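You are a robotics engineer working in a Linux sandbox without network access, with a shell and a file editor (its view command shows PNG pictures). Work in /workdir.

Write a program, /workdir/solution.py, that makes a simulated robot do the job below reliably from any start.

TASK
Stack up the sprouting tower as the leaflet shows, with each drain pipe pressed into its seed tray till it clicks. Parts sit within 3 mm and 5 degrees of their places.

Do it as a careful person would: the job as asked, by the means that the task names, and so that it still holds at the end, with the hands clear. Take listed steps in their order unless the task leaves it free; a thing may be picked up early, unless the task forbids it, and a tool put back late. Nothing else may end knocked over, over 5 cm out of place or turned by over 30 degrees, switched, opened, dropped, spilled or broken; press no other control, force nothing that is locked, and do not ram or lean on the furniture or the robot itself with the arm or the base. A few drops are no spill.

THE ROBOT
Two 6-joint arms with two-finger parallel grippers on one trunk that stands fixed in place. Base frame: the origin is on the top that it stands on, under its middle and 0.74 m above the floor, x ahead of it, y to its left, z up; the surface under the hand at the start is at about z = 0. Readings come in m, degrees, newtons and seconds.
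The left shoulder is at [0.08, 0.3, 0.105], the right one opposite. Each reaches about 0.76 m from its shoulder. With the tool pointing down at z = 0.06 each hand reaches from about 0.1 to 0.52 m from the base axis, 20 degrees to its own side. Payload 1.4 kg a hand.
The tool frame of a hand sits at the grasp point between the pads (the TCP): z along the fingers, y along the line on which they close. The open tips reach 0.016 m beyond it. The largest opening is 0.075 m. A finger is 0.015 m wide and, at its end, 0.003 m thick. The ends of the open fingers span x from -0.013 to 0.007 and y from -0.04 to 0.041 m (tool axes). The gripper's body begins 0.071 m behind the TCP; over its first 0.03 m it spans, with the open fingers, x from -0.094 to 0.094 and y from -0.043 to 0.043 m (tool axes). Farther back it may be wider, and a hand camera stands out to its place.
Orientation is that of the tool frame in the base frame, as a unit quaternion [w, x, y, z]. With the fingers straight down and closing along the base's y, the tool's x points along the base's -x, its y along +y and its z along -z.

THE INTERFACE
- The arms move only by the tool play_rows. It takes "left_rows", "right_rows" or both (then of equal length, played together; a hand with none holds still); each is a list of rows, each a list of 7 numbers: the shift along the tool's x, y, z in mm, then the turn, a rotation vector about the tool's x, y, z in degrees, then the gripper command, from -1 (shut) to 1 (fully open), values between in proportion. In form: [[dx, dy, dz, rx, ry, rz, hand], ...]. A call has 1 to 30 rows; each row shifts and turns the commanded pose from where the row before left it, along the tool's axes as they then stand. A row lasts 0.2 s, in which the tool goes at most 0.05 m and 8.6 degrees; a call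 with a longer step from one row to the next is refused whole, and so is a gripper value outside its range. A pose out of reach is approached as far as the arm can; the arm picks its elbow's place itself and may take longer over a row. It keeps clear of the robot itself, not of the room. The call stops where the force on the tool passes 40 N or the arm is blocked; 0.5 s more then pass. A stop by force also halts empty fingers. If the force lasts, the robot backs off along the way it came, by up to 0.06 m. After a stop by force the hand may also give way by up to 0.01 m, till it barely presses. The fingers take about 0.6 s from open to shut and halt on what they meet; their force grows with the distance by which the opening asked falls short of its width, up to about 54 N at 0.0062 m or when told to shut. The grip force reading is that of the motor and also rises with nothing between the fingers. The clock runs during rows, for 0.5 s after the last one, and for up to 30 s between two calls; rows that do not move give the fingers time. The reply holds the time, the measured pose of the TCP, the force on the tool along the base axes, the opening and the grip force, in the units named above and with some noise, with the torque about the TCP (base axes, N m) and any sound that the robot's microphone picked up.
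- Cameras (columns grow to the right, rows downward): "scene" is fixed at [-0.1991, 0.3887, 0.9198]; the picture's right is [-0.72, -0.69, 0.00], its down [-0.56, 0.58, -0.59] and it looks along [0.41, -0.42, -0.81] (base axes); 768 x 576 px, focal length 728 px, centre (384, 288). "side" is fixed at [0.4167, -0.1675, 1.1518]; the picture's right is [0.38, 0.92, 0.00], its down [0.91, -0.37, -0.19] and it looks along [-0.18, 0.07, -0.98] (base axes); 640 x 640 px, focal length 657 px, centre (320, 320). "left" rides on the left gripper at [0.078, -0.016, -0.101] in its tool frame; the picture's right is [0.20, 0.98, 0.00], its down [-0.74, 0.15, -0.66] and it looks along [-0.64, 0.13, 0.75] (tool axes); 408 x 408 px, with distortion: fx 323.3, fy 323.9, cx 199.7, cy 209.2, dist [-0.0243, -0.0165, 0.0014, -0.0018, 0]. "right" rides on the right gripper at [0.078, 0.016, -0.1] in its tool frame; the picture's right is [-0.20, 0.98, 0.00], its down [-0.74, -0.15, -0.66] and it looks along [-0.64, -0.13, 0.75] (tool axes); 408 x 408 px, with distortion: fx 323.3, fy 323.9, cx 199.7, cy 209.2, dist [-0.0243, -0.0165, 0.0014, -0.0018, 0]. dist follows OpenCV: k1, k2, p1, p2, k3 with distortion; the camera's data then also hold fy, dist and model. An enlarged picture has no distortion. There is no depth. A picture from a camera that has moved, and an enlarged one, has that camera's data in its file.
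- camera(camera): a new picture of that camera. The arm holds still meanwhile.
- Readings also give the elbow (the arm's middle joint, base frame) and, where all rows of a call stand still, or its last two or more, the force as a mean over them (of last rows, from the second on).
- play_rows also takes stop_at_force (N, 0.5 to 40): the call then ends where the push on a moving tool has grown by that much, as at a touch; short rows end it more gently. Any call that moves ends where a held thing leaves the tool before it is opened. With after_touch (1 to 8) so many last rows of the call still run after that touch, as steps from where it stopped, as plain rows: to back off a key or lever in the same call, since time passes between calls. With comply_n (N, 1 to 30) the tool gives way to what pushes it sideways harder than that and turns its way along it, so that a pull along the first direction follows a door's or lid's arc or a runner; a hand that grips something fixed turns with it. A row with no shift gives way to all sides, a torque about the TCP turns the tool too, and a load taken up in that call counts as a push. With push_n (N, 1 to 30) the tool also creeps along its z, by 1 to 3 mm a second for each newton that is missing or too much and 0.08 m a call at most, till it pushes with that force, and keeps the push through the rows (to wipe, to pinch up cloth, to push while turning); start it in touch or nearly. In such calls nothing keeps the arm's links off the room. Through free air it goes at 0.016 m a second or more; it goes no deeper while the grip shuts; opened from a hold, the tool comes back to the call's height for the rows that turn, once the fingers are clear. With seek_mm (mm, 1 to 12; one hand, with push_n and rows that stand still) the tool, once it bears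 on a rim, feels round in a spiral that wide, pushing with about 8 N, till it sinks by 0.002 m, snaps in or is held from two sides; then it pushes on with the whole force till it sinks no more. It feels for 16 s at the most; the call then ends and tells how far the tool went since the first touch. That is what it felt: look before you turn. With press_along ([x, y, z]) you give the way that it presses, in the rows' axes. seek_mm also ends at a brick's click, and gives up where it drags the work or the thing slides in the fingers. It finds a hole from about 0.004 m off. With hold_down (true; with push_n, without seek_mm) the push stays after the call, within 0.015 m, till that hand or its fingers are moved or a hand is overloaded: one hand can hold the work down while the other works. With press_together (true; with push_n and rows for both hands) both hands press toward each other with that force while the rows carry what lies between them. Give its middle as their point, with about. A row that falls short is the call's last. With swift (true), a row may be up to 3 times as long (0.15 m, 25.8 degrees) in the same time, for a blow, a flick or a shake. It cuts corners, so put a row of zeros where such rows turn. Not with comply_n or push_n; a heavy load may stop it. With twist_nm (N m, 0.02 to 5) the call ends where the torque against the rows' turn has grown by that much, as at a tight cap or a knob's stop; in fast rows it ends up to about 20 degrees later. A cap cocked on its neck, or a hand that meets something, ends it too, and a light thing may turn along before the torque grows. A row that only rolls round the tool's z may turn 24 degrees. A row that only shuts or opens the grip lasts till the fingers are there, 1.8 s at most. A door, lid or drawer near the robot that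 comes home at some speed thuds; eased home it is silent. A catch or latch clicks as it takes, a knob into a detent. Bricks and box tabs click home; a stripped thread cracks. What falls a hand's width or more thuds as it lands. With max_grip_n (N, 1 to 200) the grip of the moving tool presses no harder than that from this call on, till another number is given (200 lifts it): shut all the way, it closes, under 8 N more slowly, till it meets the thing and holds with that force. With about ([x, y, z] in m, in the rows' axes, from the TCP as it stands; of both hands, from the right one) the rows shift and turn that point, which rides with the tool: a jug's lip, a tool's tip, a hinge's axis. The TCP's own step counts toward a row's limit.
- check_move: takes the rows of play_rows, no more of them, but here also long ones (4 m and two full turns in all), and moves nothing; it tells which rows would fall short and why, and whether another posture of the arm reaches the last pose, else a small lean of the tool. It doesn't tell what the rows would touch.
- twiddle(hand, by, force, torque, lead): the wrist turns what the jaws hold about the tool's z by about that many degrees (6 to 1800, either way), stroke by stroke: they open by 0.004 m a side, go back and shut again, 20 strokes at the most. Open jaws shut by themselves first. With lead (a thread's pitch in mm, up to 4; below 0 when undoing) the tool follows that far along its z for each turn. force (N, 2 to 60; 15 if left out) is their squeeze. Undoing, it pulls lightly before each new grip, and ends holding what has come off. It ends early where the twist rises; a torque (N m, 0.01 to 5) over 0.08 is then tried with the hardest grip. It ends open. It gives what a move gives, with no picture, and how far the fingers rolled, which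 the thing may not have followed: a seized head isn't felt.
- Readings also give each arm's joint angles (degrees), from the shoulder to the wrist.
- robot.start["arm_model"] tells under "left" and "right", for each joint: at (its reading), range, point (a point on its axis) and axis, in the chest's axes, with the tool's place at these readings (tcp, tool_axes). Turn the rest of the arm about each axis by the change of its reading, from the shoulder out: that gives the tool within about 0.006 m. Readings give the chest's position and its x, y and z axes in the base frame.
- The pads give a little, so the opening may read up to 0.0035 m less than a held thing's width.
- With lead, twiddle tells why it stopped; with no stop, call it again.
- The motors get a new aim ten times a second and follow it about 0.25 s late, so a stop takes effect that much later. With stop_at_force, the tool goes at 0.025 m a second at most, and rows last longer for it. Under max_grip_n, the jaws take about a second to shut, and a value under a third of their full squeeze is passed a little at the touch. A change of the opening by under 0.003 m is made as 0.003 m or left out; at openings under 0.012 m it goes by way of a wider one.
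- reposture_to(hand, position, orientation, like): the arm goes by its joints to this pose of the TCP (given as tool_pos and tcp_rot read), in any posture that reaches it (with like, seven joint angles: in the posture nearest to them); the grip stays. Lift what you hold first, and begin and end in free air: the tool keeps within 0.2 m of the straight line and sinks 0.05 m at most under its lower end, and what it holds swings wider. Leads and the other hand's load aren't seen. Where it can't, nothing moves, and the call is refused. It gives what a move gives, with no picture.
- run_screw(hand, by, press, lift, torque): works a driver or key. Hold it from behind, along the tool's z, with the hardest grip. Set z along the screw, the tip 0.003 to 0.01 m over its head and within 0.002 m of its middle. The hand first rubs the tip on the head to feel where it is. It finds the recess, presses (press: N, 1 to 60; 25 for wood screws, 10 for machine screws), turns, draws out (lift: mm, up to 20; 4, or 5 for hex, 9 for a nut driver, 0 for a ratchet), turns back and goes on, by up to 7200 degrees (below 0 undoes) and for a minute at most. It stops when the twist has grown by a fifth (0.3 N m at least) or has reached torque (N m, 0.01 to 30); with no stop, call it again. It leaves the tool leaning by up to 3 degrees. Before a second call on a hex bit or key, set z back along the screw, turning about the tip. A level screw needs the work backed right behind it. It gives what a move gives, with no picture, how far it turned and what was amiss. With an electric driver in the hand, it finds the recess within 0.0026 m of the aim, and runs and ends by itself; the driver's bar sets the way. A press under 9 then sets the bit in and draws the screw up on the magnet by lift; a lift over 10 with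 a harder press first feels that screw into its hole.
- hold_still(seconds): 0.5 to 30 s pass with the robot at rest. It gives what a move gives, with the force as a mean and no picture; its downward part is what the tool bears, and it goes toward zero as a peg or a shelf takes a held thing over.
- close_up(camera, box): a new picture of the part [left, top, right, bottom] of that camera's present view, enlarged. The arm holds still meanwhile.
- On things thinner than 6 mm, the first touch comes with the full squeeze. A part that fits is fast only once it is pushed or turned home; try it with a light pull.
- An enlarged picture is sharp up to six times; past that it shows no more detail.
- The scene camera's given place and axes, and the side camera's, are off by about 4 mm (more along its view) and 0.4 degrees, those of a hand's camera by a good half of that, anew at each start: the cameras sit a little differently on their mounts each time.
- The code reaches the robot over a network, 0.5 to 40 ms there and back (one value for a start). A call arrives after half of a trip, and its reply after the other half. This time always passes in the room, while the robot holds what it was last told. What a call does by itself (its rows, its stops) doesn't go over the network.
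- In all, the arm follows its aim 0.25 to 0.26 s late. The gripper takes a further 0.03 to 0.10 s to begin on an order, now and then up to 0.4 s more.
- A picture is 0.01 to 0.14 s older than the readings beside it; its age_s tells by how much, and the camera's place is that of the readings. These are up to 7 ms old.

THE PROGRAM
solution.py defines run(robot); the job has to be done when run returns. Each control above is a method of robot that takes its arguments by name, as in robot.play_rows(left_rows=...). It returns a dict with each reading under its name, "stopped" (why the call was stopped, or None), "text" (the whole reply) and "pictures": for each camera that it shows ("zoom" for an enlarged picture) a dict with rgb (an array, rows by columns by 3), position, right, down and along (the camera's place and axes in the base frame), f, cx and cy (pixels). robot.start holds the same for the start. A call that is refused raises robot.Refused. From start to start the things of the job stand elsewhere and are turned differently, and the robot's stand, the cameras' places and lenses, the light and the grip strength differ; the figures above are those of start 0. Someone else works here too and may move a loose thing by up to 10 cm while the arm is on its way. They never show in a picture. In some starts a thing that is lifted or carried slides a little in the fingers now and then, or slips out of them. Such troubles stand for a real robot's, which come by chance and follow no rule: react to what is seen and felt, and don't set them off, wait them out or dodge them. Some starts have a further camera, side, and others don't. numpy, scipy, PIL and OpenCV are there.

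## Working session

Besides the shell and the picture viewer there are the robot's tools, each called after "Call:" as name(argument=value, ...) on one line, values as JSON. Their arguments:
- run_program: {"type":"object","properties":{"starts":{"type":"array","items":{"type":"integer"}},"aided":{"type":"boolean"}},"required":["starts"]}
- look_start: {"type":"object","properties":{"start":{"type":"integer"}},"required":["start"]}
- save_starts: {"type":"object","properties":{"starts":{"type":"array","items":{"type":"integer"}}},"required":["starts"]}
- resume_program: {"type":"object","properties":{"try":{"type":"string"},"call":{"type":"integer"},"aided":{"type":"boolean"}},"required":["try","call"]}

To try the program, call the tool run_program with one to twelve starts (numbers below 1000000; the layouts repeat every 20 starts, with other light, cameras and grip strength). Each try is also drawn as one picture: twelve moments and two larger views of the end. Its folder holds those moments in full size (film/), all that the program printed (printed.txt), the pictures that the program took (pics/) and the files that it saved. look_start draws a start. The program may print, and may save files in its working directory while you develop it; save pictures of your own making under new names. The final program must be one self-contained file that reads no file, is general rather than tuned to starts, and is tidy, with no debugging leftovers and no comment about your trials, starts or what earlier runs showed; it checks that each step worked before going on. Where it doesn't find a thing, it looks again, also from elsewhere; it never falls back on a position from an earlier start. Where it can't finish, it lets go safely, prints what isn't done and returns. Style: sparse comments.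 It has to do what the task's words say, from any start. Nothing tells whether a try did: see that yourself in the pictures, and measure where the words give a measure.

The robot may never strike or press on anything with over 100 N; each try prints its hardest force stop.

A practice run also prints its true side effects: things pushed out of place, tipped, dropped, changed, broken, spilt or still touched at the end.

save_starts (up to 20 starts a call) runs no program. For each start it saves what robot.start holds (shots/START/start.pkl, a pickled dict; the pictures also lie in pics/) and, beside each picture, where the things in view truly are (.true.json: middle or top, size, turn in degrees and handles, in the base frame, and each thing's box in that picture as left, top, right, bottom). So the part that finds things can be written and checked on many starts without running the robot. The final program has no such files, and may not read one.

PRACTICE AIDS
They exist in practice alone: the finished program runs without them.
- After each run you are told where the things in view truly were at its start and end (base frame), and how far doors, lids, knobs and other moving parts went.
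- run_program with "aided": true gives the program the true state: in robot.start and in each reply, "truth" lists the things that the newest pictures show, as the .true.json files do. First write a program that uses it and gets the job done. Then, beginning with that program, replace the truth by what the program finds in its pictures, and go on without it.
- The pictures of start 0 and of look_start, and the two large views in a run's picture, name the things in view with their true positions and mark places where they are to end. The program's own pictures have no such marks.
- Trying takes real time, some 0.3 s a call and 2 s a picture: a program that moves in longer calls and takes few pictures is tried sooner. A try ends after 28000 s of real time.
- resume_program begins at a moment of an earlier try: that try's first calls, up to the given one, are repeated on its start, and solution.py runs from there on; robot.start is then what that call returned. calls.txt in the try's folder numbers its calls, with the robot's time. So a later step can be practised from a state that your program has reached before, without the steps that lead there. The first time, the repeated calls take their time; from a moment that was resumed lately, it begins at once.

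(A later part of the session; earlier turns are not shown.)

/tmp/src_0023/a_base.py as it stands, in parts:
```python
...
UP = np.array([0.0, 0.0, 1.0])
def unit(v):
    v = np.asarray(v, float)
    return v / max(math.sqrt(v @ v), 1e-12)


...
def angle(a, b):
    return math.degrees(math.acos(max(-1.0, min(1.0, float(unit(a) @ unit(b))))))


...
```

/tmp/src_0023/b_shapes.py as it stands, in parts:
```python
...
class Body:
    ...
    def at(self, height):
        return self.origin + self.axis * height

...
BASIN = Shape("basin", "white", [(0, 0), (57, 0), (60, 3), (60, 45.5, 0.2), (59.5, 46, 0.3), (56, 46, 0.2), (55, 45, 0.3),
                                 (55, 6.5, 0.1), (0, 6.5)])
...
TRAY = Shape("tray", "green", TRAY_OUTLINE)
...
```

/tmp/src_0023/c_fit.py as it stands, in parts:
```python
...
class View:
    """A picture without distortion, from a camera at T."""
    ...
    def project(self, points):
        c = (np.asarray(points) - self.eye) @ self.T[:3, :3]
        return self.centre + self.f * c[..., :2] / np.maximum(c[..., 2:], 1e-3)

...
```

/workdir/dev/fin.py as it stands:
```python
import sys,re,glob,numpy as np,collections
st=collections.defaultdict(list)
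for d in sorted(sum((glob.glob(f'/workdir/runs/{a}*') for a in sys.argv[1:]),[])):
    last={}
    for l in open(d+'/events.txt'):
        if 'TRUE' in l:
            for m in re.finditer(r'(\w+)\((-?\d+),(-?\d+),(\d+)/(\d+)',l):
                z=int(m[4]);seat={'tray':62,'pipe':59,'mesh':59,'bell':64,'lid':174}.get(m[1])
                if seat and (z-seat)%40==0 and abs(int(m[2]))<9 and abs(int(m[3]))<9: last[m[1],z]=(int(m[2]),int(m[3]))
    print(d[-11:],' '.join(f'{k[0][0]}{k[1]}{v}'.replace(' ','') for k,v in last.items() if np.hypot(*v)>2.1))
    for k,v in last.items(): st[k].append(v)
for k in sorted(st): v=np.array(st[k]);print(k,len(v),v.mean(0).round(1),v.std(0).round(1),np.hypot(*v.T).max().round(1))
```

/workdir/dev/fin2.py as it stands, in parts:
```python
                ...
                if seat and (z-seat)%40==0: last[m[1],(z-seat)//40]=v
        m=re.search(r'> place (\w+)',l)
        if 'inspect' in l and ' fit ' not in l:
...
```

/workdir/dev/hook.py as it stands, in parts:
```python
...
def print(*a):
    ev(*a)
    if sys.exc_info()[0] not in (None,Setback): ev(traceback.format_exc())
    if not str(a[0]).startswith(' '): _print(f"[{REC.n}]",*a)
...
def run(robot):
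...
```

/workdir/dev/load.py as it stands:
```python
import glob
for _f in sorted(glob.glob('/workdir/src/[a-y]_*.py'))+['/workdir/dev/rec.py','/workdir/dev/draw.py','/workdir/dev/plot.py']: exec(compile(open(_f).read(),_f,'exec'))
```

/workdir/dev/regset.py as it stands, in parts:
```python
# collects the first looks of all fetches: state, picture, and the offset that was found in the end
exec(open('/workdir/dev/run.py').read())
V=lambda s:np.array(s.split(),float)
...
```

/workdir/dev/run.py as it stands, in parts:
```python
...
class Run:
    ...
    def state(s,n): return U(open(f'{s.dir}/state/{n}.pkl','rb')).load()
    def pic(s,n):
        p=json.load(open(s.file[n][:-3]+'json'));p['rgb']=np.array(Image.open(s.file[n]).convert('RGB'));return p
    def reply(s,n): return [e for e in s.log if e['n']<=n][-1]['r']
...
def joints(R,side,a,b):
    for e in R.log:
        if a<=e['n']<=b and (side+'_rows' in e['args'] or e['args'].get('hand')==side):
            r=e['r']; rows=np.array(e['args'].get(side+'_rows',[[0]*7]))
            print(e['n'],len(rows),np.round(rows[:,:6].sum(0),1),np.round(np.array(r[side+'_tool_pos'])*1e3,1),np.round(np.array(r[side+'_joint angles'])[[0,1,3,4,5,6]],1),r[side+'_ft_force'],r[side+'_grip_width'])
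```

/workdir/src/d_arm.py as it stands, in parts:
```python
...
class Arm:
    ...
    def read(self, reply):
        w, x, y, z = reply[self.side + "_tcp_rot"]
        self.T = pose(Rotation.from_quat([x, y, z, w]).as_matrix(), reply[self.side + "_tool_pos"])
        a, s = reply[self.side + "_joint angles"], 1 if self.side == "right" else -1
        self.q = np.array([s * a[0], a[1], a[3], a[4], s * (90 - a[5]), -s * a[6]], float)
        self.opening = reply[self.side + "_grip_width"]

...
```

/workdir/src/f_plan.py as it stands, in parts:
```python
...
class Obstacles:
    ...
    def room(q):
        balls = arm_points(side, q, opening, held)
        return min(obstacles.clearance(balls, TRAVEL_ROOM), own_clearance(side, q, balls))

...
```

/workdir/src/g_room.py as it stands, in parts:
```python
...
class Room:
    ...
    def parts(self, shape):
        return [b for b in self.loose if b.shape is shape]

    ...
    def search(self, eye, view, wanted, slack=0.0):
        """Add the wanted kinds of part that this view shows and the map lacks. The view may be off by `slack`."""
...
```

```bash
cd /workdir && cat > /tmp/a.py <<'EOF'
exec(open('/workdir/dev/run.py').read())
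np.set_printoptions(precision=2,suppress=True,linewidth=170)
rows=[]
for d in sorted(sum((glob.glob(f'/workdir/runs/{a}*') for a in ('020','023','024','025')),[])):
    R=Run(os.path.basename(d));pos={};cur=None
    for l in open(d+'/events.txt'):
        if 'TRUE' in l:
            for m in re.finditer(r'(tray|lid)\((-?\d+),(-?\d+),(62|102|142|174)/0',l): pos[int(m[4])]=np.array([int(m[2]),int(m[3])],float)
        m=re.search(r'> place (\w+)',l)
        if m: side=m[1]
        m=re.search(r'\[(\d+) .* stack (\d+) \[(.*?)\]',l)
        if m:
            top=max(pos,default=22);cur=dict(run=d[-11:],n=int(m[1]),est=np.array(m[3].split(),float)[:2],top=top,before=pos.get(top,np.zeros(2)),side=side)
        m=re.search(r'\[(\d+) .*  inspect (tray|lid)',l)
        if m and cur:
            new=max(pos,default=22)
            if new>cur['top']:
                f=[f for f in R.fits if f['caller']=='inspect' and f['n']==[int(m[1])]]
                base=[x['out'] for x in f if x['out'].shape in (BASIN,TRAY)][0];seen=f[-1]['out']
                eye=R.views[int(m[1])][0][:3,3]
                ray=unit((base.middle-eye)*[1,1,0])[:2]
                rel=(seen.origin-base.at((seen.origin-base.origin)@base.axis))[:2]*1e3
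                rr=R.reply(int(m[1])-2);tp=np.array(rr[side+'_tool_pos']);
                cur.update(after=pos[new],base_after=pos.get(cur['top'],np.zeros(2)),ray=ray,rel=rel,shape=m[2],elev=90-angle(eye-base.middle,UP),dist=np.linalg.norm(eye-base.middle))
                rows.append(cur)
            cur=None
pickle.dump(rows,open('/tmp/rows.pkl','wb'))
EOF
python3 /tmp/a.py; cat > /tmp/b.py <<'EOF'
import pickle,numpy as np
np.set_printoptions(precision=2,suppress=True,linewidth=170)
rows=pickle.load(open('/tmp/rows.pkl','rb'))
def fr(r,v): a=r['ray'];return np.array([v@a,v@[-a[1],a[0]]])
for top in (22,62,102,142):
    rs=[r for r in rows if r['top']==top]
    true_in=np.array([fr(r,-r['before']) for r in rs]);est=np.array([fr(r,r['est']) for r in rs])
    app=0.7*est;app*=np.minimum(1,0.8/np.maximum(np.linalg.norm(app,axis=1),1e-6))[:,None]
    res=np.array([fr(r,r['after']-r['base_after']) for r in rs]);rel=np.array([fr(r,r['rel']) for r in rs]);push=np.array([fr(r,r['base_after']-r['before']) for r in rs])
    print('top',top,len(rs))
    print('  true inward',true_in.mean(0),true_in.std(0),'est err',(est-true_in).mean(0),(est-true_in).std(0),'corr',[np.corrcoef(est[:,k],true_in[:,k])[0,1].round(2) for k in (0,1)] if top>22 else '')
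    print('  result',res.mean(0),res.std(0),'result-applied',(res-app).mean(0),(res-app).std(0),'push',push.mean(0),push.std(0))
    print('  inspect rel - true',(rel-res).mean(0),(rel-res).std(0),'corr',[np.corrcoef(rel[:,k],res[:,k])[0,1].round(2) for k in (0,1)])
    print('  after',np.array([fr(r,r['after']) for r in rs]).mean(0),np.array([fr(r,r['after']) for r in rs]).std(0),np.sort([np.linalg.norm(r['after']) for r in rs])[-6:])
EOF
python3 /tmp/b.py; python3 dev/fin.py 020 023 024 025 | tail -14
```

```text
top 22 46
  true inward [0. 0.] [0. 0.] est err [0. 0.] [0. 0.] corr 
  result [0.34 0.04] [0.84 0.66] result-applied [0.34 0.04] [0.84 0.66] push [0. 0.] [0. 0.]
  inspect rel - true [-0.56  0.02] [0.67 0.32] corr [np.float64(0.63), np.float64(0.88)]
  after [0.34 0.04] [0.84 0.66] [1.41 1.41 2.   2.   2.   2.  ]
top 62 45
  true inward [-0.2 -0.1] [0.76 0.73] est err [-0.22 -0.05] [0.99 0.36] corr [np.float64(0.5), np.float64(0.87)]
  result [-0.02 -0.23] [0.64 0.75] result-applied [ 0.11 -0.13] [0.84 0.73] push [0. 0.] [0. 0.]
  inspect rel - true [ 0.09 -0.04] [0.87 0.4 ] corr [np.float64(0.16), np.float64(0.85)]
  after [ 0.18 -0.13] [0.76 0.78] [1.41 1.41 1.41 2.   2.24 2.83]
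top 102 45
  true inward [-0.17 -0.2 ] [0.76 1.18] est err [ 0.05 -0.02] [0.82 0.47] corr [np.float64(0.37), np.float64(0.92)]
  result [-0.15 -0.16] [0.73 0.67] result-applied [-0.1  -0.06] [0.72 0.61] push [-0.05  0.  ] [0.33 0.26]
  inspect rel - true [0.17 0.02] [0.76 0.43] corr [np.float64(0.39), np.float64(0.77)]
  after [-0.03  0.04] [0.99 0.99] [2.   2.24 2.24 2.24 2.83 3.16]
top 142 44
  true inward [0.27 0.15] [1.15 1.43] est err [-0.09 -0.06] [0.87 0.61] corr [np.float64(0.66), np.float64(0.91)]
  result [0.18 0.14] [0.75 0.75] result-applied [0.08 0.08] [0.66 0.73] push [0.05 0.02] [0.33 0.3 ]
  inspect rel - true [ 0.23 -0.04] [0.73 0.45] corr [np.float64(0.33), np.float64(0.8)]
  after [-0.04  0.01] [0.86 1.32] [2.24 3.   3.   3.16 4.   4.24]
('bell', 144) 45 [-0.6  0.1] [1.9 1.4] 9.4
('lid', 174) 44 [-0.   0.1] [1.3 0.9] 4.2
('lid', 214) 7 [2. 0.] [1.7 2. ] 4.5
('mesh', 59) 48 [-0.  0.] [1.1 1.1] 3.0
('mesh', 99) 47 [-0.  -0.1] [1.4 1.2] 4.2
('mesh', 139) 45 [-0.6  0.2] [1.6 1.3] 5.1
('mesh', 179) 23 [-0.8 -0.4] [1.6 1.5] 4.2
('pipe', 59) 48 [-0.  -0.1] [0.8 0.8] 2.2
('pipe', 99) 46 [-0. -0.] [1. 1.] 3.0
('pipe', 139) 45 [-0.2  0.2] [1.4 1.1] 4.5
('tray', 62) 48 [-0.  -0.1] [0.8 0.8] 2.2
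('tray', 102) 46 [-0. -0.] [1. 1.] 3.0
('tray', 142) 46 [-0.2  0.2] [1.3 1.1] 4.5
('tray', 182) 2 [-2.  1.] [1. 1.] 3.6
```

```bash
cd /workdir && cat > /tmp/a.py <<'EOF'
import glob,re,numpy as np,collections
np.set_printoptions(precision=2,suppress=True,linewidth=170)
st=collections.defaultdict(list)
for d in sorted(sum((glob.glob(f'/workdir/runs/{a}*') for a in ('020','023','024','025')),[])):
    pos={};prev=None;side=None;parts={}
    for l in open(d+'/events.txt'):
        if 'TRUE' in l:
            m=re.search(r'basin@\[(.*?)\]',l)
            for m in re.finditer(r'(tray)\((-?\d+),(-?\d+),(62|102|142)/0',l): pos[int(m[4])]=np.array([int(m[2]),int(m[3])],float)
            for m in re.finditer(r'(mesh|bell)\((-?\d+),(-?\d+),(59|99|139|64|104|144)/0',l): parts[m[1],int(m[4])]=np.array([int(m[2]),int(m[3])],float)
        m=re.search(r'> place (\w+) \[(.*?)\]',l)
        if m:
            side=m[1];p=np.array(m[2].split(),float)[:2]-[0.06,0.3 if side=='left' else -0.3];a=p/np.linalg.norm(p);F=np.array([a,[-a[1],a[0]]]);before=dict(pos);pb=dict(parts)
        if 'press 4 ' in l: mid=dict(pos)
        m=re.search(r'  inspect (pipe|mesh|bell)',l)
        if m and pos and max(pos) in before:
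            t=max(pos);st[m[1],side].append(F@(pos[t]-before[t]))
            if m[1]=='pipe' and t in mid: st['pipe before press',side].append(F@(mid[t]-before[t]))
            if m[1]!='pipe' and ('mesh',t-3) in parts: st[m[1]+': mesh in tray',side].append(F@(parts['mesh',t-3]-pos[t]))
            if m[1]=='bell' and ('bell',t+2) in parts: st['bell in tray',side].append(F@(parts['bell',t+2]-pos[t]))
for k in sorted(st): v=np.array(st[k]);print(k,len(v),v.mean(0),v.std(0),np.sort(np.hypot(*v.T))[-4:])
EOF
python3 /tmp/a.py
```

```text
('bell', 'right') 137 [-0.02  0.04] [0.29 0.38] [1.41 1.41 3.16 3.61]
('bell in tray', 'right') 136 [-0.07  0.  ] [0.63 0.59] [1.41 1.41 1.41 1.41]
('bell: mesh in tray', 'right') 136 [-0.08  0.07] [0.72 0.76] [2.   2.   2.24 2.24]
('mesh', 'right') 137 [ 0.04 -0.01] [0.3  0.16] [1.   1.41 1.41 2.24]
('mesh: mesh in tray', 'right') 136 [-0.13  0.11] [0.78 0.57] [2.   2.24 2.24 2.24]
('pipe', 'left') 3 [0. 0.] [0. 0.] [0. 0. 0.]
('pipe', 'right') 134 [0.02 0.1 ] [0.49 0.45] [1.41 1.41 1.41 1.41]
('pipe before press', 'left') 3 [0. 0.] [0. 0.] [0. 0. 0.]
('pipe before press', 'right') 134 [0.03 0.09] [0.47 0.35] [1.41 1.41 1.41 1.41]
```

```bash
cd /workdir && grep -n 'CHECKPOINT add' runs/025_start100/events.txt | head -14; grep -E '^ *(81[0-9]|220|221|222) ' runs/025_start100/calls.txt | cut -c1-150; cat > /tmp/a.py <<'EOF'
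exec(open('/workdir/dev/run.py').read())
ims=[]
for name in ('025_start100','025_start94','025_start103','025_start108'):
    R=Run(name);cks=[int(m) for m in re.findall(r'CHECKPOINT add (\d+)',open(R.dir+'/events.txt').read())]
    for n in (cks[2],cks[10]):
        job=R.state(n);cam=job.cameras[0];v=View(R.pic(n+1),cam.T);uv=v.project(job.room.tower[0].at(0.08)).astype(int)
        ims.append(cv2.resize(v.rgb[uv[1]-110:uv[1]+90,uv[0]-100:uv[0]+100].astype(np.uint8),(420,420),interpolation=cv2.INTER_CUBIC))
cv2.imwrite('/tmp/m.png',np.vstack([np.hstack(ims[0::2]),np.hstack(ims[1::2])])[...,::-1])
EOF
python3 /tmp/a.py
```

```text
13:[69 108s] CHECKPOINT add 69
98:[130 173s] CHECKPOINT add 130
199:[220 283s] CHECKPOINT add 220
290:[302 351s] CHECKPOINT add 302
375:[361 395s] CHECKPOINT add 361
448:[412 448s] CHECKPOINT add 412
543:[493 549s] CHECKPOINT add 493
646:[582 627s] CHECKPOINT add 582
730:[641 672s] CHECKPOINT add 641
830:[724 783s] CHECKPOINT add 724
932:[814 895s] CHECKPOINT add 814
1011:[883 957s] CHECKPOINT add 883
1197:[1011 1042s] CHECKPOINT add 1011
220 283.1 s close_up
221 283.1 s close_up
222 283.3 s close_up
810 891.2 s play_rows
811 892.1 s play_rows
812 894.8 s play_rows
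813 894.8 s close_up
814 894.9 s close_up
815 894.9 s close_up
816 895.0 s close_up
817 896.1 s play_rows
818 901.9 s play_rows
819 901.9 s close_up
```

View /tmp/m.png

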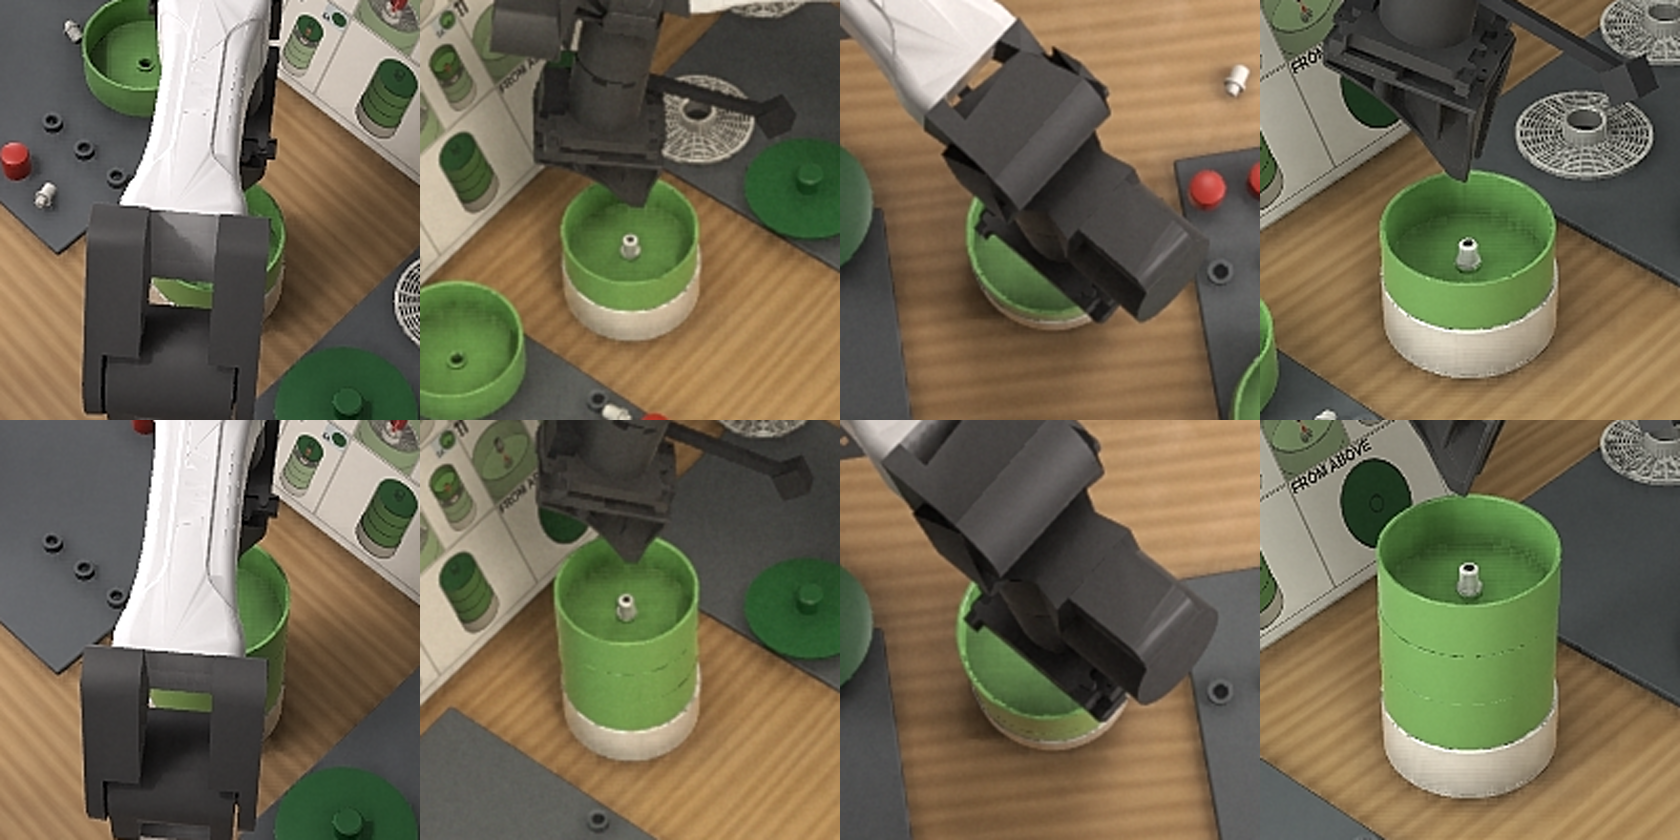

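```bash
cd /workdir && cat > /tmp/b.py <<'EOF'
import pickle,numpy as np,itertools,collections,glob,re
np.set_printoptions(precision=2,suppress=True,linewidth=170)
rows=pickle.load(open('/tmp/rows.pkl','rb'))
runs=collections.defaultdict(dict)
for r in rows: runs[r['run']][r['top']]=r
runs={k:v for k,v in runs.items() if len(v)==4}
def cap(v,c): n=np.linalg.norm(v);return v*min(1,c/max(n,1e-9))
def fr(r,v): a=r['ray'];return np.array([v@a,v@[-a[1],a[0]]])
E=[]
for k,v in runs.items():
    e=[]
    for t in (22,62,102):
        r=v[t];nx=v[t+40]
        e.append([fr(r,r['after']-r['base_after']-cap(0.7*r['est'],0.8)),fr(r,nx['before']-r['after']),fr(nx,nx['est']+nx['before'])])
    E.append(e)
E=np.array(E);print(E.shape)
for j,name in enumerate(('place','push','est')):
    for ax in (0,1): print(name,ax,np.corrcoef(E[:,:,j,ax].T)[[0,0,1],[1,2,2]],E[:,:,j,ax].std(0))
rng=np.random.default_rng(0)
for ga,gc,c,gi in [(0,0,1,0),(0.7,0.7,0.8,0),(0.7,0.7,1.3,0),(0.5,1,1.0,0),(0.5,1,1.3,0),(0.7,1,1.3,0),(0.7,1.2,1.3,0),(0.7,1.2,1.6,0),(1,1,1.3,0)]:
    out=[]
    for e in E:
        p=np.zeros(2);est=np.zeros(2);o=[]
        for t in range(3):
            app=cap(est*[ga,gc],c)
            p=p+cap(cap(app+e[t,0],1.7)+e[t,1],1.9);est=-p+e[t,2];o.append(p)
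        out.append(o)
    out=np.array(out);m=out[None]+rng.normal(0,0.6,(300,*out.shape))
    print(ga,gc,c,out[:,1].std(0),out[:,2].std(0),(np.linalg.norm(m,axis=3).max(2)>3).mean().round(3))
EOF
python3 /tmp/b.py
```

```text
(42, 3, 3, 2)
place 0 [-0.06  0.21 -0.24] [0.87 0.85 0.72]
place 1 [0.16 0.01 0.02] [0.64 0.67 0.62]
push 0 [ 0.03 -0.07  0.04] [0.58 0.53 0.97]
push 1 [0.37 0.13 0.08] [0.56 0.83 0.66]
est 0 [-0.01  0.01  0.38] [1.01 0.85 0.89]
est 1 [0.36 0.34 0.28] [0.37 0.48 0.62]
0 0 1 [1.11 1.28] [1.57 1.75] 0.274
0.7 0.7 0.8 [0.81 1.1 ] [1.23 1.22] 0.123
0.7 0.7 1.3 [0.71 1.07] [1.15 1.1 ] 0.089
0.5 1 1.0 [0.79 1.03] [1.19 1.07] 0.087
0.5 1 1.3 [0.77 1.01] [1.17 1.  ] 0.074
0.7 1 1.3 [0.71 1.01] [1.13 1.  ] 0.065
0.7 1.2 1.3 [0.71 0.98] [1.12 0.97] 0.057
0.7 1.2 1.6 [0.69 0.97] [1.11 0.93] 0.052
1 1 1.3 [0.7  1.02] [1.13 1.02] 0.071
```

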